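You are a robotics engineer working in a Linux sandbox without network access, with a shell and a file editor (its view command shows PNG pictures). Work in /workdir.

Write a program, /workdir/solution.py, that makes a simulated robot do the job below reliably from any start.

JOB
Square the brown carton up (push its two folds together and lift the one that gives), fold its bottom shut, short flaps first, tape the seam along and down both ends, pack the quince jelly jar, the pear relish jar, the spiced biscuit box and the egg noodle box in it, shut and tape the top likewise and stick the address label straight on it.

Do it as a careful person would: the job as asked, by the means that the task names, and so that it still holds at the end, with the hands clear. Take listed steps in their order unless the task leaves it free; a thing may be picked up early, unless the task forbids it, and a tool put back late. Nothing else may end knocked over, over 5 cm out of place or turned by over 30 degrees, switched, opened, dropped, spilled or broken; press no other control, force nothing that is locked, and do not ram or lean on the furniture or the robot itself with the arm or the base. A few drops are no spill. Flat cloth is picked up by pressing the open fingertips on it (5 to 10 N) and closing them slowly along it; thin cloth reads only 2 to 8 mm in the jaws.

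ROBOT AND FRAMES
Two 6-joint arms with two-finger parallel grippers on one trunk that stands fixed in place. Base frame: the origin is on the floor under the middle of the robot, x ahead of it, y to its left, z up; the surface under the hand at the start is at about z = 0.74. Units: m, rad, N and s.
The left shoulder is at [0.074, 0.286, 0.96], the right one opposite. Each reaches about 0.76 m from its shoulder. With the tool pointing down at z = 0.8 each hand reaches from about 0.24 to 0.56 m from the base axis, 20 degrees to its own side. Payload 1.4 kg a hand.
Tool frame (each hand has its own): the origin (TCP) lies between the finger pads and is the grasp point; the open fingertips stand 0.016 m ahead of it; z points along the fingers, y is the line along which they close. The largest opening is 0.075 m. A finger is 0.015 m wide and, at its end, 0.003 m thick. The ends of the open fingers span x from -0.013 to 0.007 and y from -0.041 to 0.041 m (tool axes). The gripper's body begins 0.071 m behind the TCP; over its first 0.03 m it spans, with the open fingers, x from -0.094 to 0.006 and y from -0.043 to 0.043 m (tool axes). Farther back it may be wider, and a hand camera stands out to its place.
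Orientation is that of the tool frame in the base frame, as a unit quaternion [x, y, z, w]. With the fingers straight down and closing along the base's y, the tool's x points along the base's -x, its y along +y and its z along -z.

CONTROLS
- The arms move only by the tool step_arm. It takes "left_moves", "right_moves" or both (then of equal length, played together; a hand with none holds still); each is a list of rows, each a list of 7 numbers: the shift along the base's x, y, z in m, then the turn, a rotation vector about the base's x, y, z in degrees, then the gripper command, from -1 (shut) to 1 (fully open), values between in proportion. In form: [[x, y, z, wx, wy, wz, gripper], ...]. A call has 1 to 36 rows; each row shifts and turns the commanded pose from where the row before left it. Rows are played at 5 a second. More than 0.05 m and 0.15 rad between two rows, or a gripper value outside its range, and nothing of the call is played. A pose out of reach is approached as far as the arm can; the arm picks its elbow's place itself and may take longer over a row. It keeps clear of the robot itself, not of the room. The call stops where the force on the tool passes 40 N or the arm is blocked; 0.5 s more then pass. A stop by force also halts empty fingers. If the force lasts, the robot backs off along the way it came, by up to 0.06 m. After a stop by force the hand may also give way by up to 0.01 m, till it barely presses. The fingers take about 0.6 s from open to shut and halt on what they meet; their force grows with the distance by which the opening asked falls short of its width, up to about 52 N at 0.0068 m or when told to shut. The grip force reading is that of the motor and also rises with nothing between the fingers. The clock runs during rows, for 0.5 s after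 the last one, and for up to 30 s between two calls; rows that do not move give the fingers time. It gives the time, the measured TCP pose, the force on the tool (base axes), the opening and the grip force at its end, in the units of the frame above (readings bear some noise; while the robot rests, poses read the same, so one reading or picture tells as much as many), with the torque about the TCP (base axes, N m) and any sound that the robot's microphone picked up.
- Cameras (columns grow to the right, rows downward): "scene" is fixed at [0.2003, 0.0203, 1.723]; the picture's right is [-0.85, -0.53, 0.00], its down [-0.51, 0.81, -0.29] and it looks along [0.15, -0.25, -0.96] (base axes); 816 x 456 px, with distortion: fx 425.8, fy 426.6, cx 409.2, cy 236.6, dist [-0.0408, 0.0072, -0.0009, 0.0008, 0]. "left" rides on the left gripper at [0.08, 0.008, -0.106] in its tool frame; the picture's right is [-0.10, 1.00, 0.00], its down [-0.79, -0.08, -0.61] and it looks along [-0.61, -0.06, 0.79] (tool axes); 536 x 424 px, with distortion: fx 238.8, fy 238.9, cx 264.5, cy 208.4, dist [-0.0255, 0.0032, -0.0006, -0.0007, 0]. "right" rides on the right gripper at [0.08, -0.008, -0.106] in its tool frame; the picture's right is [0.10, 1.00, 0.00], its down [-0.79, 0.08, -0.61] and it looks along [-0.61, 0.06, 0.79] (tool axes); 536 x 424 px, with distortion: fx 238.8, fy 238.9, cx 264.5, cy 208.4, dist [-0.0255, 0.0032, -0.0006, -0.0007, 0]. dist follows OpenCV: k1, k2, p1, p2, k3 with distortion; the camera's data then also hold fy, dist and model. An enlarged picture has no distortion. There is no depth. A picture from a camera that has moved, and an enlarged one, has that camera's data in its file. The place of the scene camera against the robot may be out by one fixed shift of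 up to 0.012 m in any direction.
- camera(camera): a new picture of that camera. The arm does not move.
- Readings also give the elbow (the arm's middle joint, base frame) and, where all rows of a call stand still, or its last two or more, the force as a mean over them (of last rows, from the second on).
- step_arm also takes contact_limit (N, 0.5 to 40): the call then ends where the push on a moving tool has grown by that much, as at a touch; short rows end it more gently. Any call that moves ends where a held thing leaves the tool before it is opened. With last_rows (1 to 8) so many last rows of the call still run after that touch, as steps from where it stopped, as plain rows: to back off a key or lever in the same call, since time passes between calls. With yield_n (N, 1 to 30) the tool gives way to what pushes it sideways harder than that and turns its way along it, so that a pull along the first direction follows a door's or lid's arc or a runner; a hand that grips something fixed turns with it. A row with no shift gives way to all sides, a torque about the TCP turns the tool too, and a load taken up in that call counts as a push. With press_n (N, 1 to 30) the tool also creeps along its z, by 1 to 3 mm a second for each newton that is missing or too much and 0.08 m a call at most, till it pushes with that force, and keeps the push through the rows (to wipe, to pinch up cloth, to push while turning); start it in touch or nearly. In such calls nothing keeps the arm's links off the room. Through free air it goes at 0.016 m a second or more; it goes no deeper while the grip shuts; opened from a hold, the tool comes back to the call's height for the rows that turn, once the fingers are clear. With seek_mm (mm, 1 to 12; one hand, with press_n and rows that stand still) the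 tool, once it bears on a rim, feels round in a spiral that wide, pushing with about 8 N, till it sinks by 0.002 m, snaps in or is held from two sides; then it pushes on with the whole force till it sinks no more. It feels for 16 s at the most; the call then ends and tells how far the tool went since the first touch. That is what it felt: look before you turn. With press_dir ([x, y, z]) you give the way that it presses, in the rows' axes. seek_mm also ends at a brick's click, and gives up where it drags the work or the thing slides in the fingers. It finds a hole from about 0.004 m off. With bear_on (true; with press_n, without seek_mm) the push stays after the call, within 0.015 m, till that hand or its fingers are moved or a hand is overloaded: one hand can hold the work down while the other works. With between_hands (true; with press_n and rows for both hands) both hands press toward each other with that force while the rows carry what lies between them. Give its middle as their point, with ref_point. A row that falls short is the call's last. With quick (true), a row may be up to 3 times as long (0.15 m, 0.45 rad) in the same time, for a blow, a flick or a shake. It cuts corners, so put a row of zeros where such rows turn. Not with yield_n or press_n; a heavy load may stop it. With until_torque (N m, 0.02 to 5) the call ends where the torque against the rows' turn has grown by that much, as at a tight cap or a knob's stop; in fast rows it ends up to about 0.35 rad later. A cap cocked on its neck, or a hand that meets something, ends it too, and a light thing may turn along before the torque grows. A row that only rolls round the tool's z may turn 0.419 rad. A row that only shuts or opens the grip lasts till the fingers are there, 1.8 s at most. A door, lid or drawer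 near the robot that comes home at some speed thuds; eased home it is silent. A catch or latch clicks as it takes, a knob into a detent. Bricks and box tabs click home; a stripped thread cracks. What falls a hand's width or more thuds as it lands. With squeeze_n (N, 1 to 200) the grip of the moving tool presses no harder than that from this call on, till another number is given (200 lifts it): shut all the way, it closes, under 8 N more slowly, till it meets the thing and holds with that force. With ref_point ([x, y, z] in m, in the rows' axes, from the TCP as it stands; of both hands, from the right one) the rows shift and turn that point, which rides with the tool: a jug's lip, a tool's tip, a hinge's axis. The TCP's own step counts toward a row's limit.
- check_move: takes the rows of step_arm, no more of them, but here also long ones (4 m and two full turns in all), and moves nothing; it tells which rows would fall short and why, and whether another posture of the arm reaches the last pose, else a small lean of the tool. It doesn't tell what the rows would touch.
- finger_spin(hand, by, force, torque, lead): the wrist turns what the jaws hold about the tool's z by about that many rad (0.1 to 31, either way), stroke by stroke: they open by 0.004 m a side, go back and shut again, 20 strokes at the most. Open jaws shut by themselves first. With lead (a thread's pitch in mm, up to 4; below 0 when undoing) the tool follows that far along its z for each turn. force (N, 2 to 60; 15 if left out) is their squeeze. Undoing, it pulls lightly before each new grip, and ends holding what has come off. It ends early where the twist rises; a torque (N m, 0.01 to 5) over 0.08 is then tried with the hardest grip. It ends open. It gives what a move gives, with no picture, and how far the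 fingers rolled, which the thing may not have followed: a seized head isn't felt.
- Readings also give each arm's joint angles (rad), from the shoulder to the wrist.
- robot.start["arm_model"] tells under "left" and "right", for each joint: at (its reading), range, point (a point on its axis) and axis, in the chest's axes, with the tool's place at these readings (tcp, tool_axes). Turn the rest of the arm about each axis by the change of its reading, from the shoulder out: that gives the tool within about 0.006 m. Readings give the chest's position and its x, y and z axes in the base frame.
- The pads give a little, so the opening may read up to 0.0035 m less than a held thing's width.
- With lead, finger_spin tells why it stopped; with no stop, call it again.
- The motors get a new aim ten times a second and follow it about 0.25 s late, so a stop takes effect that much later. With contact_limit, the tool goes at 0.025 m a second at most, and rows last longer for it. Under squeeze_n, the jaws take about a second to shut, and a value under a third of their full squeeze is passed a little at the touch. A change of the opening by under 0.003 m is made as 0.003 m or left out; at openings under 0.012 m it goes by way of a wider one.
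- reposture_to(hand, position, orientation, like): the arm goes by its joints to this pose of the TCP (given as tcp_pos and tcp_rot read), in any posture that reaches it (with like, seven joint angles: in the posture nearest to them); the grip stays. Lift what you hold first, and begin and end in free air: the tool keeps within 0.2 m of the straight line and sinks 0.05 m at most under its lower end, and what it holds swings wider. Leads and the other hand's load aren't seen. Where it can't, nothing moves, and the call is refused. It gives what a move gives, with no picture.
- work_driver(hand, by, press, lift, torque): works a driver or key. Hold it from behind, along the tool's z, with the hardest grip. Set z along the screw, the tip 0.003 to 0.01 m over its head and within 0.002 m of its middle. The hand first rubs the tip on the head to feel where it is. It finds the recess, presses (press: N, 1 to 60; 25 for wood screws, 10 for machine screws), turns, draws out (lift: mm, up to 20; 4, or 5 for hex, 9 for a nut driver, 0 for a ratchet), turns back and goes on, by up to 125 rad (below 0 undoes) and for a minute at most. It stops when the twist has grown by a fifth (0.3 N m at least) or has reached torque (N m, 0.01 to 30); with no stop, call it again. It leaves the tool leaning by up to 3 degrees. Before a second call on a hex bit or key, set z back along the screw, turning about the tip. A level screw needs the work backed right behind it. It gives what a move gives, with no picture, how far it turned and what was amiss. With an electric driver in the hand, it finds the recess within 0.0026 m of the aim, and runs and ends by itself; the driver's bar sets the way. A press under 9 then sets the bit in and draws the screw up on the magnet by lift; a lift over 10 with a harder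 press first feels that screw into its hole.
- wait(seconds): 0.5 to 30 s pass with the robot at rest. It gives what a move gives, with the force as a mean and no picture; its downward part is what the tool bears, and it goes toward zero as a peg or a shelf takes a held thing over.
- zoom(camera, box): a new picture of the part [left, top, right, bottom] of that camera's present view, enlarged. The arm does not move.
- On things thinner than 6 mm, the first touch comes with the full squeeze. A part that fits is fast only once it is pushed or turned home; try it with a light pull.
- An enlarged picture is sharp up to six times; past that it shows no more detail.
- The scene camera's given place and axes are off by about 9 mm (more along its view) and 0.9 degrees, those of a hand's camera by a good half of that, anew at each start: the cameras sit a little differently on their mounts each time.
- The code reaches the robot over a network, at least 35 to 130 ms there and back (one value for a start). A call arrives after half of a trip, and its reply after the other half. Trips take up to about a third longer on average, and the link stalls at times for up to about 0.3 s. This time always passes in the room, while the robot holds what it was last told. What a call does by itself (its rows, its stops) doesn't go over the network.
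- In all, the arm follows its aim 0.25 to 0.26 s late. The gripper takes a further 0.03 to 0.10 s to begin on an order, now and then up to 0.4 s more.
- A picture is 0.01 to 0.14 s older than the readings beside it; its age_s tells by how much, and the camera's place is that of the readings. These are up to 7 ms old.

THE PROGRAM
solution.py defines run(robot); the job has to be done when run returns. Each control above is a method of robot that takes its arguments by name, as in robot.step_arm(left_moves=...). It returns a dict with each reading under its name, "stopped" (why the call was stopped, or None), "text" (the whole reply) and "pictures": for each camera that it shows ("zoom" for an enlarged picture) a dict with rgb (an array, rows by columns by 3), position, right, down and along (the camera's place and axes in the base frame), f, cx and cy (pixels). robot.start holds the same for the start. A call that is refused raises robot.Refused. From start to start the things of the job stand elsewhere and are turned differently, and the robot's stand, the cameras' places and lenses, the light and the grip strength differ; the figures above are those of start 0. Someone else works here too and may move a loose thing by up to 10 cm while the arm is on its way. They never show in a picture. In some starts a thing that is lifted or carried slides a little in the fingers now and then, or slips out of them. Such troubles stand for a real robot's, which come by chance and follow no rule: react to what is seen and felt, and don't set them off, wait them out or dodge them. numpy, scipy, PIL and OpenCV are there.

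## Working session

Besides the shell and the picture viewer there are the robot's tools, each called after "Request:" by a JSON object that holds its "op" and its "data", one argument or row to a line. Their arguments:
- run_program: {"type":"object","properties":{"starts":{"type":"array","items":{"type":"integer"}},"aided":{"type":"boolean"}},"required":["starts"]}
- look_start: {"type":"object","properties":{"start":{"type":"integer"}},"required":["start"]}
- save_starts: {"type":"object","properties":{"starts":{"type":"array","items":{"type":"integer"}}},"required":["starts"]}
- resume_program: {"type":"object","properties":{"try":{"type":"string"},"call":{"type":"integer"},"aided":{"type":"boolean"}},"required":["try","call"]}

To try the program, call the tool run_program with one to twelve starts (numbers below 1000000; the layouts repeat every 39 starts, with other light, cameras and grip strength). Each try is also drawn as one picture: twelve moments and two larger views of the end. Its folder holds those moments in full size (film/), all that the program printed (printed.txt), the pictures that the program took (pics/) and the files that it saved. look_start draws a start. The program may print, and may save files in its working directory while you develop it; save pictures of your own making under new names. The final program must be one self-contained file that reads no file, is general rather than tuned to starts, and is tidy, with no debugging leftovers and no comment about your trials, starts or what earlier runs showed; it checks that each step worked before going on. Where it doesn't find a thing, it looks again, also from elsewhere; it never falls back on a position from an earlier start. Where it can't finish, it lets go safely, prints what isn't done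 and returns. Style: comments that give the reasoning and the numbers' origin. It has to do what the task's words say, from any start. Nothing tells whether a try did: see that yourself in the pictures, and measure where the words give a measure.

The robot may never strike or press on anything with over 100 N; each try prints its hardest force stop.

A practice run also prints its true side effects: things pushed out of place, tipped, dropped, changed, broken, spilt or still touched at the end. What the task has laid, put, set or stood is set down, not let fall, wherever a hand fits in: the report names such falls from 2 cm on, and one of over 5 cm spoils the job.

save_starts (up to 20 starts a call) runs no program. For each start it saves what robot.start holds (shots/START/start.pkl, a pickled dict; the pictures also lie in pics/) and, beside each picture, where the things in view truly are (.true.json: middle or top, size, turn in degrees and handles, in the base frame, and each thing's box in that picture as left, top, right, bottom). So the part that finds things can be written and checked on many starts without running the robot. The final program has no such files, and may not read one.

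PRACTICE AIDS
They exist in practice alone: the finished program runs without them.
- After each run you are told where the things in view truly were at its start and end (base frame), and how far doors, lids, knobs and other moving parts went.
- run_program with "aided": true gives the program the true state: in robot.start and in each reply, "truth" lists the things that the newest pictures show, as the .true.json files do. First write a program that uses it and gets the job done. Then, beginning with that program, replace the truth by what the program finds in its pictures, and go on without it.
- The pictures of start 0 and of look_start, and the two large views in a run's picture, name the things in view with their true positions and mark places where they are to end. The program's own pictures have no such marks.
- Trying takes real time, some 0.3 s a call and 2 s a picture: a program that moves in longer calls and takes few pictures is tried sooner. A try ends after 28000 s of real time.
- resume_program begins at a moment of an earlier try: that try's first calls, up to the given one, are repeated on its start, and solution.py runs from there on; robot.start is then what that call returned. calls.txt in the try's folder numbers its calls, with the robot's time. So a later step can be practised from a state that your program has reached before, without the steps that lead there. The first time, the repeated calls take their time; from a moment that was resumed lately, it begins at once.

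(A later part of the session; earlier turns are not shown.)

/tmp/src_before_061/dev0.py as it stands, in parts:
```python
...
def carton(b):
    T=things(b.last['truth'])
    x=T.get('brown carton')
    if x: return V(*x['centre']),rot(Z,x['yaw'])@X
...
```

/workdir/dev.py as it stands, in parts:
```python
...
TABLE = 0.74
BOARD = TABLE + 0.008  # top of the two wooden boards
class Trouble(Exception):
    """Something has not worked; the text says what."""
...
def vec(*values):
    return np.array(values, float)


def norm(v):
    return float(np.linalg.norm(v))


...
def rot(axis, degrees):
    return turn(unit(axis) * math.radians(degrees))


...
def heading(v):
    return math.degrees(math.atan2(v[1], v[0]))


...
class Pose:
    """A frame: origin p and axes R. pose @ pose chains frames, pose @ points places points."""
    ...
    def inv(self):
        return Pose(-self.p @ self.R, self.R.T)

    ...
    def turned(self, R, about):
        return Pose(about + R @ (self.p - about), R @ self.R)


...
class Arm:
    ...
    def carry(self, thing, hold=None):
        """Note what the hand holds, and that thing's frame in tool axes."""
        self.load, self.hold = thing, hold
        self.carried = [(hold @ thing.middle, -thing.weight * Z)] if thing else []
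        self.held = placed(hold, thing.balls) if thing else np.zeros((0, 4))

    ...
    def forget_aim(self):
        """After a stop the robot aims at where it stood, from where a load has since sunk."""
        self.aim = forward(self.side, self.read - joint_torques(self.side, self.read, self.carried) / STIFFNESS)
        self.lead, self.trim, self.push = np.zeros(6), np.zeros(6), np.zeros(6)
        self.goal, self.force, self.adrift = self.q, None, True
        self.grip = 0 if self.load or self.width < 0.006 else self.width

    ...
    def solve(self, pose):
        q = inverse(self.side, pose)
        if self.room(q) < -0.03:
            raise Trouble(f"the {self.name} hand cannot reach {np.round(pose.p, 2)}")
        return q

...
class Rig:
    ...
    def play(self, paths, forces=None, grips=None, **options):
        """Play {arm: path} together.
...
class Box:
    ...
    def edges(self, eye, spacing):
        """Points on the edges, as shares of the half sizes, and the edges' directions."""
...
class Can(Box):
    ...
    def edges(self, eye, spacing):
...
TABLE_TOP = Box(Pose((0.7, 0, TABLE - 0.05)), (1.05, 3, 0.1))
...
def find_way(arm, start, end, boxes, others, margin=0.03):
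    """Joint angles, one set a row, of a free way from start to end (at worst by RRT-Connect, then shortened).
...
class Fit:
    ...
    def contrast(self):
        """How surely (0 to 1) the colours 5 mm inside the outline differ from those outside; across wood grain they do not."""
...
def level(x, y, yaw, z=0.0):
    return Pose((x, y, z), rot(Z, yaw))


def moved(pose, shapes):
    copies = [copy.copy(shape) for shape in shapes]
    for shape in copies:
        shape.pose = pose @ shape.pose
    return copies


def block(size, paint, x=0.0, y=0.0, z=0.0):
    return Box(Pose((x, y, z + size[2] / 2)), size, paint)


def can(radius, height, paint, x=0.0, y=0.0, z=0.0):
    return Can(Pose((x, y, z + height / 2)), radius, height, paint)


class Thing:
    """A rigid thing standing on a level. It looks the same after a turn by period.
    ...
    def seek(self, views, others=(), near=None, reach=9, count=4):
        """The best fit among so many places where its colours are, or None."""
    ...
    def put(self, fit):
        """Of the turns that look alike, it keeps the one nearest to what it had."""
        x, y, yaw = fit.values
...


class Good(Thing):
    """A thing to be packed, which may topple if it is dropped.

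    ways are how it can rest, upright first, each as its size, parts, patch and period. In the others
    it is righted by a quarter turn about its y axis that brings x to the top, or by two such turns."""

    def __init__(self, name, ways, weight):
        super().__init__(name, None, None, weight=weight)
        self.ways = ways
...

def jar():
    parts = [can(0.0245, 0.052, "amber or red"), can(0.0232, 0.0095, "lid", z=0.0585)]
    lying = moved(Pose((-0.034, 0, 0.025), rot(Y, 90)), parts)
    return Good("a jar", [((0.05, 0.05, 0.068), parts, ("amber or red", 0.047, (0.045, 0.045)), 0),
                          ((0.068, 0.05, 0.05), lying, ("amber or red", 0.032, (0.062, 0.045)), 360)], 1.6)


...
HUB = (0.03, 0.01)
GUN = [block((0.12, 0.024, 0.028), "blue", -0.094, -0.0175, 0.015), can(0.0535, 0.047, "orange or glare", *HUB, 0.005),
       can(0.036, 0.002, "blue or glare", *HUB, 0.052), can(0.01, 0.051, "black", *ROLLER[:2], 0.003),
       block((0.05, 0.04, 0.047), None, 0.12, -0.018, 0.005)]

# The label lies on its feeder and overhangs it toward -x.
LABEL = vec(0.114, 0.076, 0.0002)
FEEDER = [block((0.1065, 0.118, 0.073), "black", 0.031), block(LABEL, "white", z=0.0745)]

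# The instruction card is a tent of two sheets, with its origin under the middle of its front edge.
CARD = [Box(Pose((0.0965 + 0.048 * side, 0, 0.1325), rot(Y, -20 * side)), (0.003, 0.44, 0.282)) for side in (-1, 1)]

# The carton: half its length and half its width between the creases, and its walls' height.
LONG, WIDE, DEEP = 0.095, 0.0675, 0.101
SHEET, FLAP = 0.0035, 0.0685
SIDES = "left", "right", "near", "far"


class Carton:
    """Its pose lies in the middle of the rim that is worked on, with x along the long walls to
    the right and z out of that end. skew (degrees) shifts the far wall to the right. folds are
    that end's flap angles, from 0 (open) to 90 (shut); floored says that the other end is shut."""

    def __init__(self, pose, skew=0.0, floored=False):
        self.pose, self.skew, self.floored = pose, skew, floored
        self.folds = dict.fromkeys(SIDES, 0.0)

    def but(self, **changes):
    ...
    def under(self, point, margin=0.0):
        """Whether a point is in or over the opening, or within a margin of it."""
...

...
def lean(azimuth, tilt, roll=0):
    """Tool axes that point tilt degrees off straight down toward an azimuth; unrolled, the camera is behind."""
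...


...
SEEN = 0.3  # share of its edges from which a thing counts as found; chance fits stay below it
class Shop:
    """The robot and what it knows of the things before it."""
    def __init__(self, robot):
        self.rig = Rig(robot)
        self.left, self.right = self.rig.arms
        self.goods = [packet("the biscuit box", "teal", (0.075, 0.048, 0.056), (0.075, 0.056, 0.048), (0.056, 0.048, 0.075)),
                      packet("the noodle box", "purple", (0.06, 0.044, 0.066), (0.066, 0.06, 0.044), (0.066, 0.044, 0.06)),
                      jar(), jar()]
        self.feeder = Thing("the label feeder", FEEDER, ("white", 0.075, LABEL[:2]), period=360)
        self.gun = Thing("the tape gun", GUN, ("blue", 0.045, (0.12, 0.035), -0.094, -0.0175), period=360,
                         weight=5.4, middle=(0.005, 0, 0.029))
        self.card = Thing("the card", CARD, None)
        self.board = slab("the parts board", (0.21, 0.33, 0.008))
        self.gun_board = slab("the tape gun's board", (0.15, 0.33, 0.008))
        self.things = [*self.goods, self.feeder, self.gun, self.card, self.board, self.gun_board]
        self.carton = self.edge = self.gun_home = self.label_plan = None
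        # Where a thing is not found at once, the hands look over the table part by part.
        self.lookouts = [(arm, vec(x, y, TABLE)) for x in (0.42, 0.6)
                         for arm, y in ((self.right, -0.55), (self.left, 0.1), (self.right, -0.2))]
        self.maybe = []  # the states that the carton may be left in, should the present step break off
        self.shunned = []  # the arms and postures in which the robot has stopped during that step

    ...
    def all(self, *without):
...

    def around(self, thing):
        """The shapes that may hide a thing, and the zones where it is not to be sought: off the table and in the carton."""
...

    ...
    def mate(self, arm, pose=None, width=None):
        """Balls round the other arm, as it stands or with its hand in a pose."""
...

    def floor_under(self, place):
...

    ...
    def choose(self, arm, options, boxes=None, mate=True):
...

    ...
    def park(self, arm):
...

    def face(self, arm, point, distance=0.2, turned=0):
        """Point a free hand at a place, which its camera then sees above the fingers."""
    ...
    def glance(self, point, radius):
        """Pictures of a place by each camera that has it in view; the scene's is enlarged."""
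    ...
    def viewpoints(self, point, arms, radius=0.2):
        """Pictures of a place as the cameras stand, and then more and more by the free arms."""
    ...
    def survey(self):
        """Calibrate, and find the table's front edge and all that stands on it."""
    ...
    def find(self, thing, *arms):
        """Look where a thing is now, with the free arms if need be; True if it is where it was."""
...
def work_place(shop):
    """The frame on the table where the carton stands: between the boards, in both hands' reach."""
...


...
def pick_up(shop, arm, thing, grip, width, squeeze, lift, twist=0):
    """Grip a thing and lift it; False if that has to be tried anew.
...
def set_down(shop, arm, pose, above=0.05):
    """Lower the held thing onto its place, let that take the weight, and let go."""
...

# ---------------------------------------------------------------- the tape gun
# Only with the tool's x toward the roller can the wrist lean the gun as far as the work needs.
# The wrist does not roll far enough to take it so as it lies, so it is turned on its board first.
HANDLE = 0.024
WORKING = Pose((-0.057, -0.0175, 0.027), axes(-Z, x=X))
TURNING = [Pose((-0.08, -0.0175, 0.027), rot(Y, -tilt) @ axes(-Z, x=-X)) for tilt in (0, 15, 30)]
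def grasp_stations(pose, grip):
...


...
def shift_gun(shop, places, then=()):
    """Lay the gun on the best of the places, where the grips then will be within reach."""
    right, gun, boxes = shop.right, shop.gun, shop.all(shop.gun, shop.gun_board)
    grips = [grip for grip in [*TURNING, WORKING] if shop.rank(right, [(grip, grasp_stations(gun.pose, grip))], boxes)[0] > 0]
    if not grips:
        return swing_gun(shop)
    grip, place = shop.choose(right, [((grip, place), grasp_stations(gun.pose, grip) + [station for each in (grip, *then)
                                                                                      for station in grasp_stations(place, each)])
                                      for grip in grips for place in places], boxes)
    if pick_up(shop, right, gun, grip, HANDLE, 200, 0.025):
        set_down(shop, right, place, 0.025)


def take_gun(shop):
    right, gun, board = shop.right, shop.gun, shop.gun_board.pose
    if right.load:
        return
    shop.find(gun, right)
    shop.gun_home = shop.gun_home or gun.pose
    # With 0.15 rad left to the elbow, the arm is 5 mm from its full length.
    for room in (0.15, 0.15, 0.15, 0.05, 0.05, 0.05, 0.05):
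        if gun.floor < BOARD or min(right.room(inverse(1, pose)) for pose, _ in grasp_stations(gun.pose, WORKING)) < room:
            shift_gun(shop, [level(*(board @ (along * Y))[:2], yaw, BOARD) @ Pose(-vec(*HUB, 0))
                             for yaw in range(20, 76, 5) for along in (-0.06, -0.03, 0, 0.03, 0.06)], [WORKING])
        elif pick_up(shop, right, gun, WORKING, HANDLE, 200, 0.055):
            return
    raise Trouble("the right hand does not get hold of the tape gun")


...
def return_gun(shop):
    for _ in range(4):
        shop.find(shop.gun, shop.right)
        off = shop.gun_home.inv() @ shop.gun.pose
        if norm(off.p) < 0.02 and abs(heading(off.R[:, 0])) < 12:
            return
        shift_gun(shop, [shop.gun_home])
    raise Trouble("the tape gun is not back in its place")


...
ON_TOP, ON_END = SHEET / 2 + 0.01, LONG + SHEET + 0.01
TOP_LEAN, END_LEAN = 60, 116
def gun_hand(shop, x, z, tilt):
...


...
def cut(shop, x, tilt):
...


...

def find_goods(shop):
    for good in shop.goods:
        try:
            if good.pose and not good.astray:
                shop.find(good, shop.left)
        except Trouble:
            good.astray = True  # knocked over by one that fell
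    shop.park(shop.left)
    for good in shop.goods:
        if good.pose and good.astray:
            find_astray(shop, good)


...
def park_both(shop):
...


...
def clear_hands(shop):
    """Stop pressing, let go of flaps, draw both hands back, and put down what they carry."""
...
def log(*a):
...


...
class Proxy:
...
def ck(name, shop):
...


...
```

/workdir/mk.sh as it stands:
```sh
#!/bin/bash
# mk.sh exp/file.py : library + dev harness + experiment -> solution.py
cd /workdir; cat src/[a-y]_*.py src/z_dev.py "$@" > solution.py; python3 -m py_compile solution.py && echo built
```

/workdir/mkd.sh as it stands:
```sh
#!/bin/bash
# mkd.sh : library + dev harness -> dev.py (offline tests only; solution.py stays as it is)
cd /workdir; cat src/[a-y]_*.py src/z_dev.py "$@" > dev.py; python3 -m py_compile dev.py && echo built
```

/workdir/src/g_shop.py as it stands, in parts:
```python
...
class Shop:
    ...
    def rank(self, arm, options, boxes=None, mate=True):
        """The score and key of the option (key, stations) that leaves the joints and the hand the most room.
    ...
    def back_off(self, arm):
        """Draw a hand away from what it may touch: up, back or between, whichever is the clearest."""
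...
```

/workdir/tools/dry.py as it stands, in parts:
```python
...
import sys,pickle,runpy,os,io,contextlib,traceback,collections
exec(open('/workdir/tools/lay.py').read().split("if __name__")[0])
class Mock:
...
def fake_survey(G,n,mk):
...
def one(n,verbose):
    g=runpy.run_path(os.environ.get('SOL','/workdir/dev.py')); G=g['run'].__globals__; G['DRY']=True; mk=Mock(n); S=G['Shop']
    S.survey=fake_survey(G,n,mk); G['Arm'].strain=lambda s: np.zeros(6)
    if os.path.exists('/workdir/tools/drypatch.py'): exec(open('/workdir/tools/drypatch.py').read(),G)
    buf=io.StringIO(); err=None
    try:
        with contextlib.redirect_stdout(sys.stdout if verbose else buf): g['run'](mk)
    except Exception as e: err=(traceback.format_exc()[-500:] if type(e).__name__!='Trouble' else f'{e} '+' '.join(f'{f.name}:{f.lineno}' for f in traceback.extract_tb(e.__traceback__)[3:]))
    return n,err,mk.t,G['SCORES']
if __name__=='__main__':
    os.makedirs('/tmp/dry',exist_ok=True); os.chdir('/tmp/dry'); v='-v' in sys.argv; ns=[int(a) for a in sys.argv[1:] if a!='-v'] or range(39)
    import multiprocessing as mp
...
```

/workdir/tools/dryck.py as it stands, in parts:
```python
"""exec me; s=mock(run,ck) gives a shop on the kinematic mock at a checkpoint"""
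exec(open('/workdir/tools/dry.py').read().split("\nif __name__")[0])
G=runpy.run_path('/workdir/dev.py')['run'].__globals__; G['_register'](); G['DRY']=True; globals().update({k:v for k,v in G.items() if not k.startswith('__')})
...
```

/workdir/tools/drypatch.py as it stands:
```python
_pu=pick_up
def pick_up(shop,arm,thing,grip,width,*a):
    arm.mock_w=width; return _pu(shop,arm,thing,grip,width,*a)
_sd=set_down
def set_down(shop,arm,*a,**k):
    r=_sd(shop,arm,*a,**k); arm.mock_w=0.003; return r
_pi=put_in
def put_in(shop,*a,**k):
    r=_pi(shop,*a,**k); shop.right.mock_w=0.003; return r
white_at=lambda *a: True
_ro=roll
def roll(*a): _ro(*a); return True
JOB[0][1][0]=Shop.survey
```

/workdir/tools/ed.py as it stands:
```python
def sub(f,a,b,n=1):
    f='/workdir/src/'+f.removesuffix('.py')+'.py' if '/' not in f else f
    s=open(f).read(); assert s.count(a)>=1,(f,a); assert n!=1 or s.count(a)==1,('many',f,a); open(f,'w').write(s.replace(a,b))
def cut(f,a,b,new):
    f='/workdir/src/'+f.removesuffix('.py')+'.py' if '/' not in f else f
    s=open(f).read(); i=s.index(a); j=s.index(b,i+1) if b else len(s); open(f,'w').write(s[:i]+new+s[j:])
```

View /workdir/view/m.png

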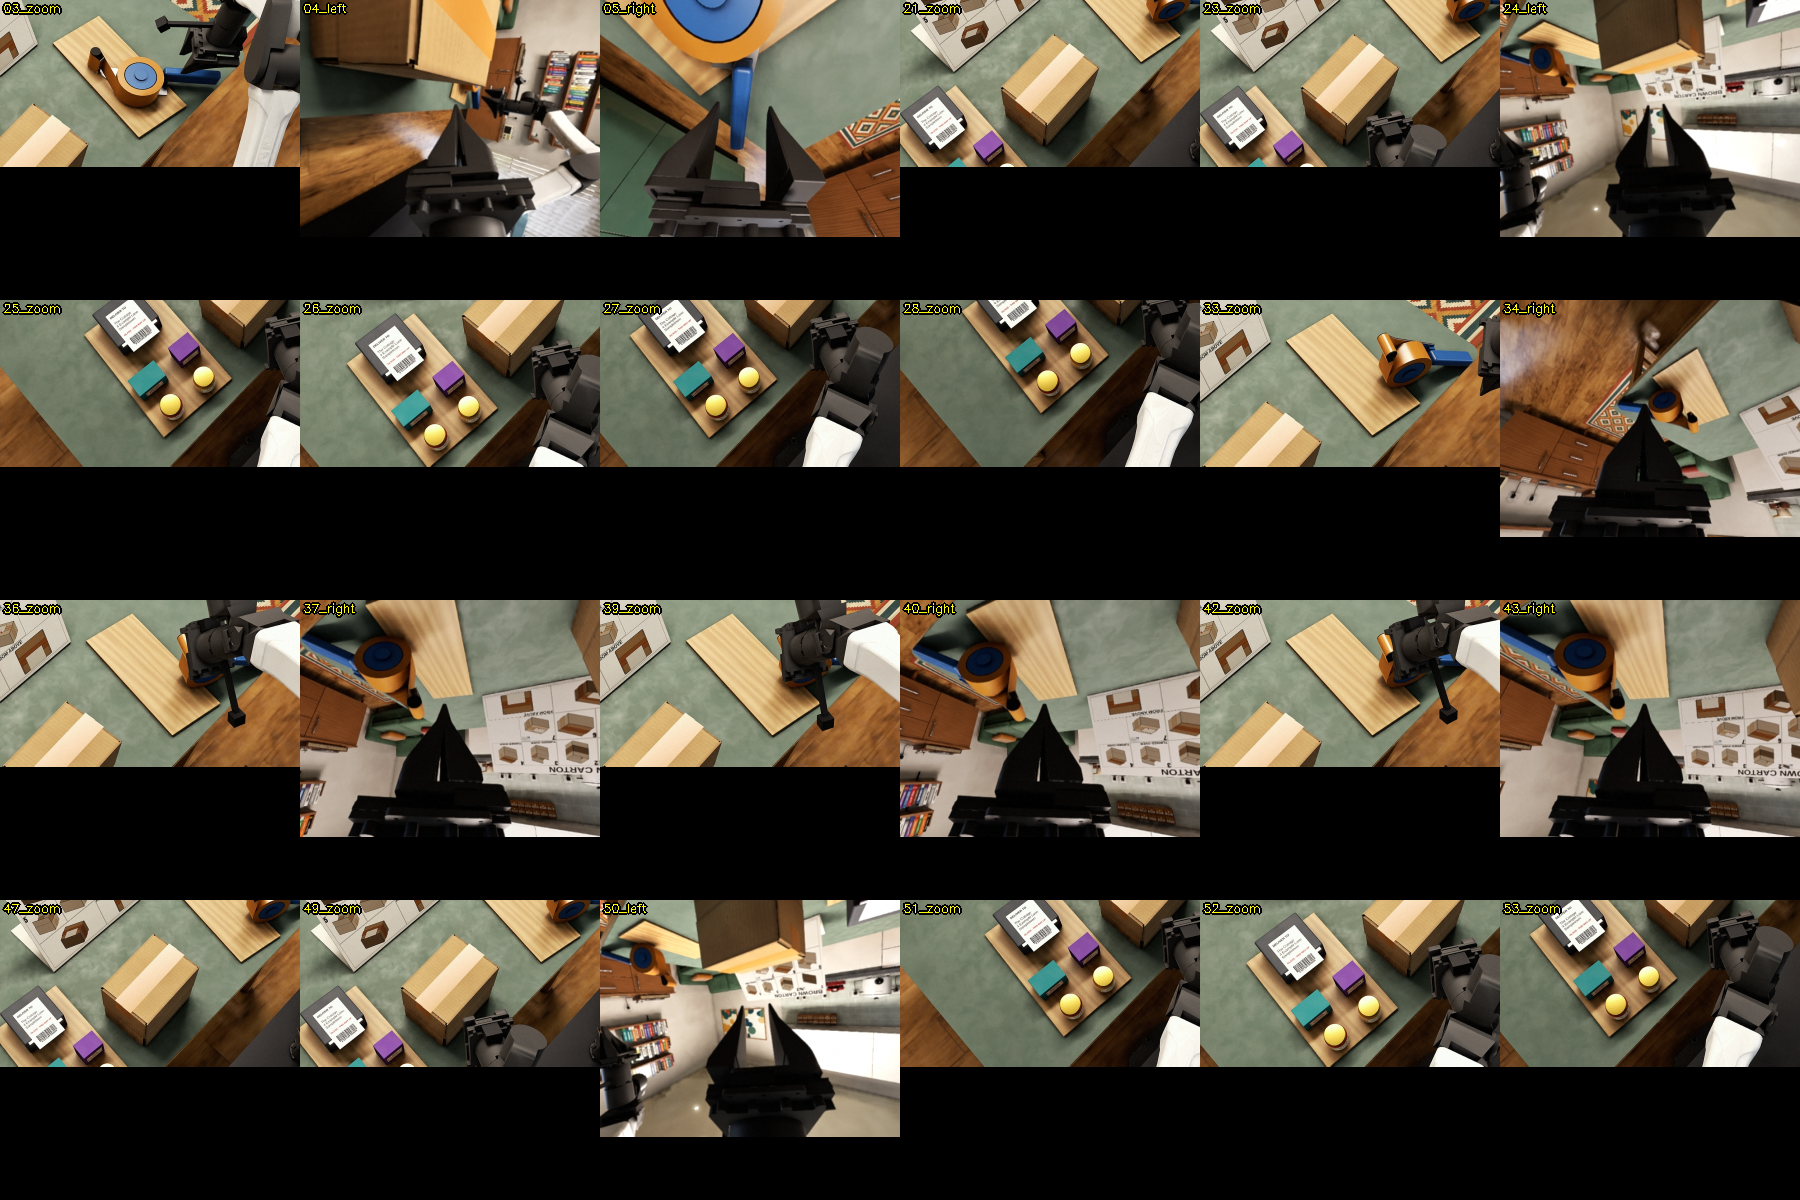

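```bash
cd /workdir && cat src/z_dev.py; cat exp/drop2.py; cat tools/vw.py
```

```text
# ================================================================ dev harness
import glob, json, os, pickle, sys, types, traceback, time
np.set_printoptions(precision=4, suppress=True, linewidth=190)
DRY = False
_out = None


def log(*a):
    global _out
    if DRY: return print(*a)
    _out = _out or open('log.txt', 'w', buffering=1)
    print(f'[{PX.n} {PX.t:.0f}s]', *a, file=_out)


def felt(self, at=TIP):
    """The force that the hand exerts at a point given in tool axes."""
    points, spins, tool = chain(self.side, self.q)
    levers = np.cross(spins, tool @ at - points)
    return np.linalg.lstsq(levers / FRICTION[:, None], self.strain() / FRICTION, rcond=None)[0]
Arm.felt = felt


class Proxy:
    def __init__(s, robot):
        s.r, s.start, s.n, s.T, s.t, s.Refused = robot, robot.start, 0, {}, robot.start['time_s'], robot.Refused
        s.note(robot.start)

    def note(s, rep):
        s.now = {x['name'].replace('brown carton ', ''): x for x in rep.get('truth') or []}
        s.T.update(s.now); s.t = rep.get('time_s', s.t); s.last = rep

    def __getattr__(s, name):
        def call(**kw):
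            rep = getattr(s.r, name)(**kw); s.n += 1; s.note(rep)
            t = rep['text']
            if rep.get('stopped'): log('   STOP', rep['stopped'][:150], where())
            if 'out of reach' in t and name == 'step_arm':
                i = t.index('out of reach'); log('   SHORT', t[max(0, i - 12):i + 270].replace('\n', ' '), where())
            if rep.get('heard'): log('   SOUND', str(rep['heard'])[:70], where())
            return rep
        return call


def where(n=2):
    skip = ('call', 'play', 'move', 'where', '_choose', 'choose', '_see', 'note', '_note', 'settle', '_find')
    return '<' + ' '.join(f'{f.name}:{f.lineno}' for f in [f for f in traceback.extract_stack() if f.name not in skip][::-1][:n]) + '>'


def _register():
    m = sys.modules.setdefault('sol', types.ModuleType('sol'))
    for k, v in list(globals().items()):
        if isinstance(v, type) and v.__module__ in (__name__, 'builtins', 'sol') and k not in dir(__builtins__):
            v.__module__ = 'sol'; setattr(m, k, v)


def ck(name, shop):
    if DRY: return
    _register(); rig = shop.rig; r = rig.robot; rig.robot = shop.fit = None
    for v in rig.lenses.values(): v.rgb = None
    pickle.dump((shop, name, r.n, r.T), open(f'ck_{r.n:04d}_{r.t:.1f}_{name}.pkl', 'wb')); rig.robot = r
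    log(f'== ck {name}')


def truth_text():
    s = ''; x = PX.now.get('brown carton')
    if x: s += f" C={x['centre']} yaw={x['yaw']:.0f} tilt={x['tilt']}"
    for n, x in sorted(PX.now.items()):
        if 'now' in x: s += f" {''.join(w[0] for w in n.split())}={x['now']:.0f}"
    return s


def keep(view, tag):
    if not DRY: cv2.imwrite(f'k{PX.n:04d}_{tag}.jpg', view.rgb[..., ::-1], [cv2.IMWRITE_JPEG_QUALITY, 88])
    return view


def keep_fit(fit, shapes, tag):
    tiles = []
    for o in getattr(fit, 'outlines', [])[-4:]:
        v = o.view; s = 400 / max(v.size); img = cv2.resize(v.rgb, None, fx=s, fy=s, interpolation=cv2.INTER_AREA)
        for p, r in zip((v.project(o.place(shapes)[o.kept]) + .5) * s - .5, o.rim):
            if abs(p).max() < 900: cv2.circle(img, (int(p[0] * 16), int(p[1] * 16)), 16, (255, 0, 0) if r else (0, 80, 255), -1, cv2.LINE_AA, 4)
        t = np.zeros((400, 400, 3), np.uint8); t[:img.shape[0], :img.shape[1]] = img; tiles.append(t)
    if tiles: cv2.imwrite(f'k{PX.n:04d}_{tag}.jpg', np.hstack(tiles)[..., ::-1], [cv2.IMWRITE_JPEG_QUALITY, 88])


def _note(self, tag, point=None):
    s = ''
    for a in self.rig.arms:
        s += f' {a.name[0]}: F={a.felt().round(1)} err={(1000 * (a.pose.p - a.target.p)).round()} w={a.width:.4f}'
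    if not DRY:
        lens = self.rig.preview(); p = self.carton.pose @ (-0.03 * Z) if point is None else point; u = lens.project(p); h = 0.2 * lens.f / norm(p - lens.pose.p)
        box = np.r_[np.maximum(u - h, 0), np.minimum(u + h, lens.size)]
        if (box[2:] - box[:2]).min() > 20: keep(self.rig.look(None, box), tag.replace(' ', '_'))
    log('NOTE', tag, s, truth_text())
Shop.note = _note
_see0, _choose0, _find0 = Shop.see_carton, Shop.choose, Shop.find


def _see(self, *a, **k):
    if DRY:
        self.carton = (k.get('guesses') or [self.carton])[0]; return self.carton
    before, t0 = self.carton, time.process_time()
    try: return _see0(self, *a, **k)
    finally:
        c, f = self.carton, self.fit
        keep_fit(f, f.carton.shapes, 'fit')
        log(f'SEE q={f.quality:.2f} n={len(getattr(f,"outlines",[]))} {time.process_time() - t0:.0f}s d={(1000 * (c.pose.p - before.pose.p)[:2]).round()} p={c.pose.p.round(3)} yaw={heading(c.pose.R[:, 0]):.1f} skew={c.skew:.1f} folds={[round(v) for v in c.folds.values()]} |', truth_text(), where(1))


def why(self, arm, stations, boxes=None, mate=True):
    names = {id(CHEST): 'chest', id(TABLE_TOP): 'table'}; out = []
    mates = mate if isinstance(mate, list) else [self.mate(arm) if mate else None]
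    for k, (pose, width, *touched) in enumerate(stations):
        others = mates[k % len(mates)]
        q = inverse(arm.side, pose); r = arm.room(q)
        if q is None: out.append((-9, f's{k}:far')); continue
        j = np.minimum(q - RANGE[:, 0], RANGE[:, 1] - q).argmin(); out.append((r / 0.15, f's{k}:J{j + 1} {r:.2f}'))
        out.append(((0.012+min(1,5)*CHEST.gaps(arm_balls(arm, q - arm.offset, width)[0]).min()) / 0.012, f"s{k}:chest+12 {0.012+CHEST.gaps(arm_balls(arm, q - arm.offset, width)[0]).min():.3f}"))
        for b in (self.room() if boxes is None else boxes):
            g = b.gaps(arm_balls(arm, q, width)[0]).min(); out.append((g / 0.012, f's{k}:{names.get(id(b), b.paint)} {g:.3f}'))
        for i, b in enumerate([TABLE_TOP, *touched]):
            g = clearance(arm, q, [], None, width, [b]); out.append((g / 0.012, f's{k}:touch{i - 1} {g:.3f}'))
        if others is not None: g = clearance(arm, q, [], others, width); out.append((g / 0.012, f's{k}:mate {g:.3f}'))
    out.sort(); return out[0][0], ', '.join(t for _, t in out[:3])


def _choose(self, arm, options, *a, **k):
    t = time.time(); options = list(options)
    try: key = _choose0(self, arm, options, *a, **k)
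    except Trouble:
        rooms = [min(arm.room(inverse(arm.side, s[0])) for s in st) for _, st in options]
        for w in sorted(why(self, arm, options[i][1], *a, **k) for i in np.argsort(rooms)[-12:])[-3:]: log('  WHY', w[1], where(1))
        raise
    st = [s for kk, s in options if kk is key][0]; R = st[0][0].R
    log(f'choose {arm.name[0]} {self.score:.2f} #{[kk is key for kk, s in options].index(True)}/{len(options)} az={heading(R[:, 2]):.0f} tilt={math.degrees(math.acos(-R[2, 2])):.0f} x={R[:, 0].round(1)} {time.time() - t:.1f}s', why(self, arm, st, *a, **k)[1] if self.score < 0.9 else '', where(1))
    SCORES.append((where(2), self.score)); return key


def _find(self, thing, *a):
    if DRY: return True
    before = thing.place; r = _find0(self, thing, *a)
    log(f'FIND {thing.name} q={self.fit.quality:.2f}', thing.place.round(3), 'moved', ((thing.place - before) * (1000, 1000, 1)).round(), where(1)); return r
Shop.see_carton, Shop.choose, Shop.find = _see, _choose, _find
_held0 = Shop.see_held


def _held(self, arm):
    if DRY: return True
    hold, thing = arm.hold, arm.load; r = _held0(self, arm); f = self.fit
    keep_fit(f, moved(arm.pose @ Pose((f.values[0], 0, f.values[1]), rot(Y, f.values[2])) @ hold, thing.parts), 'held')
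    log(f'HELD q={f.quality:.2f} n={len(getattr(f,"outlines",[]))} slid={(f.values * (1000, 1000, 1)).round(1)} +-{(f.doubt * (1000, 1000, 1)).round(1)} w={arm.width:.4f} F={arm.felt().round(1)}', where(1)); return r
Shop.see_held = _held
SCORES = []
RESUME = '*'


def troubled(shop):
    if DRY: raise
    log('TROUBLE', traceback.format_exc()[-330:].replace('\n', ' | '))
    if shop.carton: shop.note('trouble')
_carry0, _run0 = carry_out, run
UNTIL = None


def carry_out(shop, step):
    try: ok = _carry0(shop, step)
    except Exception:
        if DRY: raise
        log(traceback.format_exc()); print('CRASH in', step.__name__, traceback.format_exc()[-300:]); raise SystemExit
    ck(step.__name__, shop)
    if step.__name__ == UNTIL: raise SystemExit
    return ok


def run(robot):
    global PX
    PX = Proxy(robot)
    try: _run0(PX)
    except SystemExit: pass
    print(f'call {PX.n} t={PX.t:.0f}')

_put_in0, DROPS = put_in, {}
def put_in(shop, slot, grip):
    right = shop.right; good = right.load
    rng = DROPS.setdefault('rng', np.random.default_rng(int(1e6 * abs(shop.feeder.pose.p[0]))))
    if id(good) not in DROPS:
        DROPS[id(good)] = 1
        if rng.random() < (0.85 if 'jar' in good.name else 0.3):
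            rim = shop.carton.pose
            goal = rim @ slot.tool + 0.18 * Z + 0.018 * (rim.R @ slot.frame.R[:, 0])
            q = inverse(1, goal)
            if right.room(q) < 0: q = right.solve(goal.turned(rot(rim.R[:, 1], 12), goal.p - 0.03 * Z))
            path = find_way(right, right.goal, q, [TABLE_TOP, *shop.all()], shop.mate(right))
            outside = [k for k, q in enumerate(path) if min(w.gaps(np.r_[forward(1, q).p[:2], 0.78, 0][None])[0] for w in shop.carton.walls) < 0.06]
            row = int(rng.integers(0, max(1, outside[0] if outside else len(path))))
            row *= rng.random() > 0.35
            if row: shop.rig.play({right: path[:row]})
            fell = right.pose @ right.hold
            print(f'staged drop of {good.name} at row {row}/{len(path)} from {fell.p.round(3)} tilt {math.degrees(math.acos(min(1, fell.R[2, 2]))):.0f}')
            shop.rig.play({right: [right.goal]}, grips={right: 0.075}); shop.rig.play({right: [right.goal] * 3}, grips={right: 0.075})
            right.forget_aim(); right.grip = 0.075
            raise Trouble('staged')
    return _put_in0(shop, slot, grip)


JOB[:] = JOB[:6]
ATTEMPTS = 4
_fa0 = find_astray
def find_astray(shop, good):
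    try: _fa0(shop, good)
    finally:
        log('ASTRAY', good.name, good.astray, good.way, good.pose and good.place.round(3), '| truth',
            [(n.split()[0], x['centre'], round(x.get('yaw', 0)), x.get('tilt')) for n, x in PX.T.items() if (n.endswith('jar') if 'jar' in good.name else good.name[4:] in n)])
exec(open('/workdir/tools/ckl.py').read())
import json
from PIL import Image
def views_of(run,shop,first,last):
    """true views of calls first..last; the arms' postures come from the hand cameras' files nearest in time"""
    c=[l.split() for l in open(f'/workdir/runs/{run}/calls.txt') if l.strip() and l.strip()[0].isdigit()]
    pic=[int(x[0]) for x in c if x[-1] in('camera','zoom')]
    fs=sorted(glob.glob(f'/workdir/runs/{run}/pics/*.png'),key=lambda f:int(f.split('/')[-1].split('_')[0]))[3:]
    def raw(f):
        d=json.load(open(f[:-4]+'.json')); d=d.get('camera',d) if isinstance(d.get('camera'),dict) else d; d['rgb']=np.array(Image.open(f).convert('RGB')); return d
    st={h:View(raw(f'/workdir/runs/{run}/pics/000_{h}.png')) for h in('left','right')}
    mounts={h:Pose(vec(0.08,0.008*(1 if h=='left' else -1),-0.106),np.column_stack([unit(v) for v in(((-0.10,1,0),(-0.79,-0.08,-0.61),(-0.61,-0.06,0.79)) if h=='left' else((0.10,1,0),(-0.79,0.08,-0.61),(-0.61,0.06,0.79)))])) for h in('left','right')}
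    out=[]
    for n,f in zip(pic,fs):
        if not first<=n<=last: continue
        for arm in shop.rig.arms:
            near=[(abs(m-n-0.6),g) for m,g in zip(pic,fs) if g.endswith(arm.name+'.png') and abs(m-n)<=2]
            if near:
                U,_,W=np.linalg.svd(mounts[arm.name].R); m=Pose(mounts[arm.name].p,U@W)
                arm.read=inverse(arm.side,View(raw(min(near)[1])).pose@m.inv()); arm.aim=forward(arm.side,arm.read); arm.lead=arm.lead*0; arm.trim=arm.trim*0
        arm={'left':shop.left,'right':shop.right}.get(f[:-4].split('_')[-1])
        out.append(shop.rig.aimed(View(raw(f),arm),arm))
    return out
```

```bash
cd /workdir && cp -r src /tmp/src_061 && cp -r src src_061.keep && python3 - <<'E'
exec(open('/workdir/tools/ed.py').read())
# a base class for all that may topple
cut('f_things','class Good(Thing):','def jar():','''class Loose(Thing):
    """A thing that is carried, and may topple if it falls.

    ways are how it can rest, the proper one first, each as its size, parts, patch and period."""

    def __init__(self, name, ways, weight, middle=(0, 0, 0.03)):
        super().__init__(name, None, None, weight=weight, middle=middle)
        self.ways = ways
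        self.rest(0)

    def rest(self, way):
        self.way = way
        self.size, self.parts, self.patch, self.period = self.ways[way]

    def seek_ways(self, views, others, floor_under, near, reach, least):
        """Put it on the face and in the place that fit the views best; False if no fit's quality is above least."""
        found = []
        for way, self.floor in itertools.product(range(len(self.ways)), (BOARD, TABLE)):
            self.rest(way)
            fit = self.seek(views, others, near, reach, 6)
            if fit and fit.quality > least and floor_under(fit.values) == self.floor:
                found.append((fit.quality + 0.03 * (way == 0), way, self.floor, fit))
        log('WAYS', reach, [(round(f[0], 2), f[1], f[3].values.round(3).tolist(), round(f[3].evidence, 2)) for f in sorted(found, key=lambda f: -f[0])])
        if found:
            _, way, self.floor, fit = max(found, key=lambda each: each[0])
            self.rest(way)
            self.put(fit)
        return bool(found)


class Good(Loose):
    """A thing to be packed. Toppled, it is righted by a quarter turn about its y axis that brings x to the top, or by two."""

    def fit(self, *args):
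        """Wood has a jar's colours and its grain has edges; but its contrast is about 0.4, and a good's 0.8 or more."""
        fit = super().fit(*args)
        if fit.quality:
            share = min(1, fit.contrast() / 0.8) ** 2
            fit.quality, fit.evidence = share * fit.quality, share * fit.evidence
        return fit


''')
sub('f_things','''       block((0.05, 0.04, 0.047), None, 0.12, -0.018, 0.005)]

''','''       block((0.05, 0.04, 0.047), None, 0.12, -0.018, 0.005)]
GUN_MIDDLE = vec(0.005, 0, 0.029)


def rolled_gun(quarters, tipped=0):
    """The gun's pose on a level after quarter turns about its length, and tipped on by some degrees.

    On edge it rests on the handle's end and on the roller or the roll, which sets its pitch."""
    pose = Pose().turned(rot(X, tipped) @ rot(Y, -(0, 6.3, 0, 21.6)[quarters]) @ rot(X, 90 * quarters), GUN_MIDDLE)
    lowest = min((part.pose @ (part.edges(9 * X, 0.002)[0] * part.half))[:, 2].min() for part in moved(pose, GUN[:2] + GUN[3:4]))
    return pose + max(0, -lowest) * Z


def tape_gun():
    """Its ways are numbered by the quarter turns; it is sought by the blue of its handle."""
    ways = [(None, GUN, ("blue", 0.045, (0.12, 0.035), -0.094, -0.0175), 360)]
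    for quarters in (1, 2, 3):
        parts = moved(rolled_gun(quarters), GUN + [can(0.036, 0.002, GUN[2].paint, *HUB, 0.003)])
        x, y, z = parts[0].pose.p
        ways.append((None, parts, ("blue", z + 0.014, (0.12, 0.035), x, y), 360))
    return Loose("the tape gun", ways, 5.4, GUN_MIDDLE)


''')
cut('g_shop','        self.gun = Thing("the tape gun"','        self.card = Thing','        self.gun = tape_gun()\n')
# the search for what has gone astray serves goods and gun alike
cut('k_pack','def find_astray(shop, good):','def find_goods(shop):','')
sub('k_pack','''        if good.pose and good.astray:
            find_astray(shop, good)
''','''        if good.pose and good.astray and not find_astray(shop, good):
            if not (shop.carton.floored and shop.carton.under(good.pose.p, 0.015)):
                raise Trouble(f"{good.name} is not to be seen")
            print(f"{good.name} slipped over the carton and is not on the table; it is taken to have fallen in")
            good.pose = None
''')
sub('j_tape','''# ---------------------------------------------------------------- the tape gun
''','''def find_astray(shop, thing):
    """Seek a thing that has fallen or been moved, over more and more of the table; False if it is not found.

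    From afar, tape and card can look like a jar, so what is found is then looked at from all sides."""
    last, others = thing.pose, shop.around(thing)

    def nearer(point):
        return shop.left if point[1] > -0.15 else shop.right

    for arm, place in [(nearer(last.p), last.p), *shop.lookouts]:
        with contextlib.suppress(Trouble):
            shop.face(arm, place, 0.3)
        views = shop.glance(place, 0.35)
        shop.park(arm)
        if thing.seek_ways(views, others, shop.floor_under, last.p, 0.5, 0.7 * SEEN):
            point = thing.pose.p
            *_, views = shop.viewpoints(point, [nearer(point)])
            shop.park(nearer(point))
            if thing.seek_ways(views, others, shop.floor_under, point, 0.06 + norm(thing.patch[3:]), 1.2 * SEEN):
                thing.astray = False
                return True
            others = others + [can(0.03, 0.04, None, *point)]
    thing.rest(0)
    thing.pose = last
    return False


# ---------------------------------------------------------------- the tape gun
''')
sub('j_tape','''def take_gun(shop):
    right, gun, board = shop.right, shop.gun, shop.gun_board.pose
    if right.load:
        return
    shop.find(gun, right)
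''','''def roll_gun(shop):
    """Take a gun that is on edge or upside down to its board, and let it go there tipped beyond its balance.

    On edge it balances up to 23 degrees. The jaws span the handle's thickness then, 4 mm more than its width."""
    right, gun, board = shop.right, shop.gun, shop.gun_board.pose
    resting, width = rolled_gun(gun.way), HANDLE + 0.004 * (gun.way != 2)
    ends = [rolled_gun(*end) @ resting.inv() for end in {1: [(1, -50)], 2: [(1, 12), (3, -12)], 3: [(3, 50)]}[gun.way]]
    grips = [Pose(resting @ vec(along, -0.0175, 0.029), lean(0, tilt, roll))
             for along in (-0.06, -0.08) for tilt in range(-45, 46, 15) for roll in (0, 180)]
    places = [level(*(board @ (along * Y))[:2], yaw, BOARD) @ end for end in ends for yaw in range(0, 360, 20) for along in (-0.06, 0)]

    def stations(pose, grip):
        return [(*station, *moved(pose, gun.parts[1:])) for station in grasp_stations(pose, grip)[:2]]

    grip, place = shop.choose(right, [((grip, place), stations(gun.pose, grip) + stations(place, grip))
                                      for grip in grips for place in places], shop.all(gun, shop.gun_board))
    log('ROLLGUN', gun.way, grip.R[:, 2].round(2), place.p.round(3), heading(place.R[:, 0]))
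    if pick_up(shop, right, gun, grip, width, 200, 0.025):
        set_down(shop, right, place, 0.025)
        gun.pose, gun.floor = level(*(place @ GUN_MIDDLE)[:2], heading(place.R[:, 0]), BOARD), BOARD
    gun.astray = True


def find_gun(shop):
    """Look where the gun is; one that has fallen is laid on its proper side again."""
    gun = shop.gun
    for _ in range(5):
        if gun.astray:
            find_astray(shop, gun)
        if not gun.way:
            return shop.find(gun, shop.right)
        roll_gun(shop)
    raise Trouble("the tape gun does not come to lie on its side")


def take_gun(shop):
    right, gun, board = shop.right, shop.gun, shop.gun_board.pose
    if right.load:
        return
    find_gun(shop)
''')
sub('j_tape','''        shop.find(shop.gun, shop.right)
        off = shop.gun_home''','''        find_gun(shop)
        off = shop.gun_home''')
E
cat > exp/gun2.py <<'E'

def gun_truth():
    x = PX.T.get('blue tape gun') or {}
    return x.get('centre'), x.get('yaw'), x.get('tilt')
_fa0 = find_astray
def find_astray(shop, thing):
    r = _fa0(shop, thing); log('ASTRAY', r, thing.way, thing.place.round(3), thing.floor, '| truth', gun_truth())
    print('astray', r, 'way', thing.way, thing.place.round(3), gun_truth()); return r
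def run(robot):
    global PX
    PX = Proxy(robot); shop = Shop(PX); right = shop.right
    shop.survey(); rng = np.random.default_rng(int(1e6 * abs(shop.feeder.pose.p[0])))
    park_both(shop)
    def attempt(step):
        for k in range(3):
            try:
                if k: clear_hands(shop)
                step(shop); return True
            except Exception as e:
                print(step.__name__, repr(e)[:150]); log(traceback.format_exc()[-600:])
        return False
    if attempt(take_gun):
        flat = shop.carton
        shop.carton = Carton(work_place(shop)).resting()
        path = find_way(right, right.goal, right.solve(gun_hand(shop, ON_END + 0.04, 0.03, END_LEAN)), [TABLE_TOP, *shop.all()], shop.mate(right))
        shop.carton = flat
        row = int(len(path) * rng.uniform(0.3, 0.75))
        shop.rig.play({right: path[:row]})
        fell = right.pose @ right.hold
        print(f'drop at row {row}/{len(path)} from {fell.p.round(3)} tilt {math.degrees(math.acos(min(1, fell.R[2, 2]))):.0f}')
        with contextlib.suppress(Stopped):
            shop.rig.play({right: [right.goal]}, grips={right: 0.075}); shop.rig.play({right: [right.goal] * 3}, grips={right: 0.075})
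        right.forget_aim(); right.grip = 0.075
        attempt(clear_hands); ck('dropped', shop)
        print('retaken', attempt(take_gun), f'call {PX.n}')
    raise RuntimeError('end of the experiment')
E
./mkd.sh && export OMP_NUM_THREADS=1 && cat > /tmp/tg.py <<'E'
import sys,time
sys.argv=['x']
exec(open('/workdir/tools/dry.py').read().split("if __name__")[0])
os.makedirs('/tmp/dry',exist_ok=True); os.chdir('/tmp/dry')
g=runpy.run_path('/workdir/dev.py'); G=g['run'].__globals__; G['DRY']=True; n=28; mk=Mock(n); S=G['Shop']; G['Arm'].strain=lambda s: np.zeros(6)
exec(open('/workdir/tools/drypatch.py').read(),G)
G['PX']=G['Proxy'](mk); s=S(mk); fake_survey(G,n,mk)(s)
for k in range(4): print(k,G['rolled_gun'](k).p.round(4),s.gun.ways[k][2])
for way,pl in ((3,(0.364,-0.648,61)),(1,(0.42,-0.5,40)),(2,(0.42,-0.5,40)),(3,(0.42,-0.5,-30)),(1,(0.4,-0.55,90)),(2,(0.4,-0.6,0))):
    s.gun.rest(way); s.gun.pose=G['level'](*pl,0.74); t=time.time()
    try: G['roll_gun'](s); s.park(s.right)
    except Exception as e: print('FAIL',way,pl,repr(e),traceback.format_exc()[-300:] if type(e).__name__!='Trouble' else ''); s.right.carry(None)
    print('--',way,round(time.time()-t,1))
E
python3 /tmp/tg.py 2>&1 | grep -v "NOTE\|LOW\|AIM" | cut -c1-200
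```

```text
built
Traceback (most recent call last):
  File "/tmp/tg.py", line 3, in <module>
    exec(open('/workdir/tools/dry.py').read().split("if __name__")[0])
    ~~~~^^^^^^^^^^^^^^^^^^^^^^^^^^^^^^^^^^^^^^^^^^^^^^^^^^^^^^^^^^^^^^
  File "<string>", line 3
    exec(open('/workdir/tools/lay.py').read().split("
                                                    ^
SyntaxError: unterminated string literal (detected at line 3)
```

```bash
cd /workdir && export OMP_NUM_THREADS=1 && sed -i 's/.split("if __name__")\[0\])/.rsplit("if __name__",1)[0])/' /tmp/tg.py && python3 /tmp/tg.py 2>&1 | grep -v "NOTE\|LOW\|AIM" | cut -c1-200
```

```text
0 [0. 0. 0.] ('blue', 0.045, (0.12, 0.035), -0.094, -0.0175)
1 [0.     0.029  0.0462] ('blue', np.float64(0.032511590130924875), (0.12, 0.035), np.float64(-0.0914817841459695), np.float64(3.469446951953614e-18))
2 [0.    0.    0.058] ('blue', np.float64(0.043000000000000003), (0.12, 0.035), np.float64(-0.094), np.float64(0.0175))
3 [ 0.0004 -0.029   0.0518] ('blue', np.float64(0.04742120763671902), (0.12, 0.035), np.float64(-0.09349005177491876), np.float64(0.0))
choose r 1.20 #271/1008 az=0 tilt=0 x=[0.5 0.9 0. ] 0.2s  <roll_gun:2343>
ROLLGUN 3 [ 0.  0. -1.] [ 0.475 -0.592  0.766] 180.0
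-- 3 0.6
choose r 1.14 #331/1008 az=40 tilt=15 x=[0.7 0.6 0.3] 0.3s  <roll_gun:2343>
ROLLGUN 1 [ 0.26  0.   -0.97] [ 0.506 -0.569  0.768] 59.99999999999999
-- 1 0.7
choose r 0.95 #1504/2016 az=0 tilt=0 x=[-0.8 -0.6  0. ] 0.5s  <roll_gun:2343>
ROLLGUN 2 [ 0.  0. -1.] [ 0.562 -0.558  0.797] -75.2941327429881
-- 2 1.3
choose r 1.25 #892/1008 az=-30 tilt=30 x=[-0.8  0.4 -0.5] 0.2s  <roll_gun:2343>
ROLLGUN 3 [ 0.5   0.   -0.87] [ 0.574 -0.555  0.766] -80.00000000000003
-- 3 0.5
choose r 0.74 #765/1008 az=0 tilt=0 x=[0. 1. 0.] 0.2s s0:touch0 0.009, s2:touch0 0.009, s1:J4 0.32 <roll_gun:2343>
ROLLGUN 1 [ 0.  0. -1.] [ 0.51  -0.557  0.768] 80.0
-- 1 0.6
choose r 0.95 #1496/2016 az=0 tilt=0 x=[-1.  0.  0.] 0.3s  <roll_gun:2343>
ROLLGUN 2 [ 0.  0. -1.] [ 0.543 -0.589  0.797] -155.2941327429881
-- 2 1.0
```

```bash
cd /workdir && export OMP_NUM_THREADS=1 && python3 - <<'E'
exec(open('/workdir/tools/ed.py').read())
sub('j_tape','''    places = [level(*(board @ (along * Y))[:2], yaw, BOARD) @ end for end in ends for yaw in range(0, 360, 20) for along in (-0.06, 0)]
''','''    places = [level(*(board @ (along * Y))[:2], yaw, BOARD) @ end
              for end in ends for yaw in range(-30, 91, 15) for along in (-0.06, 0, 0.06)]
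''')
sub('j_tape','''BOARD), BOARD
    gun.astray = True''','''BOARD), BOARD
        shop.back_off(right)
    gun.astray = True''')
E
./mkd.sh; python3 /tmp/tg.py 2>&1 | grep -v "NOTE\|LOW\|AIM" | cut -c1-200; ./mk.sh exp/gun2.py
```

```text
built
0 [0. 0. 0.] ('blue', 0.045, (0.12, 0.035), -0.094, -0.0175)
1 [0.     0.029  0.0462] ('blue', np.float64(0.032511590130924875), (0.12, 0.035), np.float64(-0.0914817841459695), np.float64(3.469446951953614e-18))
2 [0.    0.    0.058] ('blue', np.float64(0.043000000000000003), (0.12, 0.035), np.float64(-0.094), np.float64(0.0175))
3 [ 0.0004 -0.029   0.0518] ('blue', np.float64(0.04742120763671902), (0.12, 0.035), np.float64(-0.09349005177491876), np.float64(0.0))
choose r 0.10 #542/756 az=0 tilt=0 x=[-0.5 -0.9  0. ] 0.1s s0:touch0 0.001, s2:touch0 0.001, s0:J6 0.07 <roll_gun:2344>
ROLLGUN 3 [ 0.  0. -1.] [ 0.437 -0.504  0.766] -29.999999999999993
-- 3 0.5
choose r 1.14 #260/756 az=40 tilt=15 x=[0.7 0.6 0.3] 0.4s  <roll_gun:2344>
ROLLGUN 1 [ 0.26  0.   -0.97] [ 0.441 -0.565  0.768] 45.0
-- 1 0.7
choose r 0.05 #186/1512 az=-140 tilt=30 x=[ 0.7  0.6 -0.5] 0.5s s2:touch-1 0.001, s1:J6 0.02, s0:J6 0.09 <roll_gun:2344>
ROLLGUN 2 [-0.5   0.   -0.87] [ 0.562 -0.562  0.792] 88.68508280575742
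-- 2 1.1
choose r 1.25 #648/756 az=-30 tilt=30 x=[-0.8  0.4 -0.5] 0.1s  <roll_gun:2344>
ROLLGUN 3 [ 0.5   0.   -0.87] [ 0.554 -0.527  0.766] -29.999999999999993
-- 3 0.4
choose r 0.74 #582/756 az=0 tilt=0 x=[0. 1. 0.] 0.1s s0:touch0 0.009, s2:touch0 0.009, s1:J4 0.32 <roll_gun:2344>
ROLLGUN 1 [ 0.  0. -1.] [ 0.559 -0.588  0.768] 45.0
-- 1 0.5
choose r -0.19 #437/1512 az=0 tilt=15 x=[-1.   0.  -0.3] 0.3s s2:touch-1 -0.002, s3:tan 0.002, s2:tan 0.002 <roll_gun:2344>
ROLLGUN 2 [ 0.26  0.   -0.97] [ 0.409 -0.567  0.792] -16.314917194242575
-- 2 0.9
built
```

```bash
cd /workdir && export OMP_NUM_THREADS=1 && python3 - <<'E'
exec(open('/workdir/tools/ed.py').read())
sub('j_tape','''    places = [level(*(board @ (along * Y))[:2], yaw, BOARD) @ end
              for end in ends for yaw in range(-30, 91, 15) for along in (-0.06, 0, 0.06)]
''','''    boxes = shop.all(gun, shop.gun_board)
    spots = [level(*(board @ (along * Y))[:2], yaw, BOARD) for yaw in range(0, 360, 20) for along in (-0.06, 0, 0.06)]
    places = [spot @ end for spot in spots for end in ends
              if gun.way == 2 or shop.rank(right, [(grip, grasp_stations(spot, grip)) for grip in [*TURNING, WORKING]], boxes)[0] > 1]
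''')
sub('j_tape','for grip in grips for place in places], shop.all(gun, shop.gun_board))\n    log','for grip in grips for place in places], boxes)\n    log')
E
./mkd.sh; python3 /tmp/tg.py 2>&1 | grep -v "NOTE\|LOW\|AIM" | cut -c1-200 | tail -18; ./mk.sh exp/gun2.py
```

```text
built
choose r 1.20 #243/924 az=0 tilt=0 x=[0.5 0.9 0. ] 0.1s  <roll_gun:2346>
ROLLGUN 3 [ 0.  0. -1.] [ 0.416 -0.581  0.766] 180.0
-- 3 0.6
choose r 1.14 #304/924 az=40 tilt=15 x=[0.7 0.6 0.3] 0.3s  <roll_gun:2346>
ROLLGUN 1 [ 0.26  0.   -0.97] [ 0.439 -0.567  0.768] 40.0
-- 1 0.7
choose r 0.95 #2245/3024 az=0 tilt=0 x=[-0.8 -0.6  0. ] 0.6s  <roll_gun:2346>
ROLLGUN 2 [ 0.  0. -1.] [ 0.562 -0.558  0.797] -75.2941327429881
-- 2 1.4
choose r 1.25 #813/924 az=-30 tilt=30 x=[-0.8  0.4 -0.5] 0.2s  <roll_gun:2346>
ROLLGUN 3 [ 0.5   0.   -0.87] [ 0.574 -0.555  0.766] -80.00000000000003
-- 3 0.6
choose r 0.74 #702/924 az=0 tilt=0 x=[0. 1. 0.] 0.1s s2:touch0 0.009, s0:touch0 0.009, s1:J4 0.32 <roll_gun:2346>
ROLLGUN 1 [ 0.  0. -1.] [ 0.447 -0.557  0.768] 59.99999999999999
-- 1 0.6
choose r 0.95 #2221/3024 az=0 tilt=0 x=[-1.  0.  0.] 0.3s  <roll_gun:2346>
ROLLGUN 2 [ 0.  0. -1.] [ 0.543 -0.589  0.797] -155.2941327429881
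-- 2 1.2
built
```

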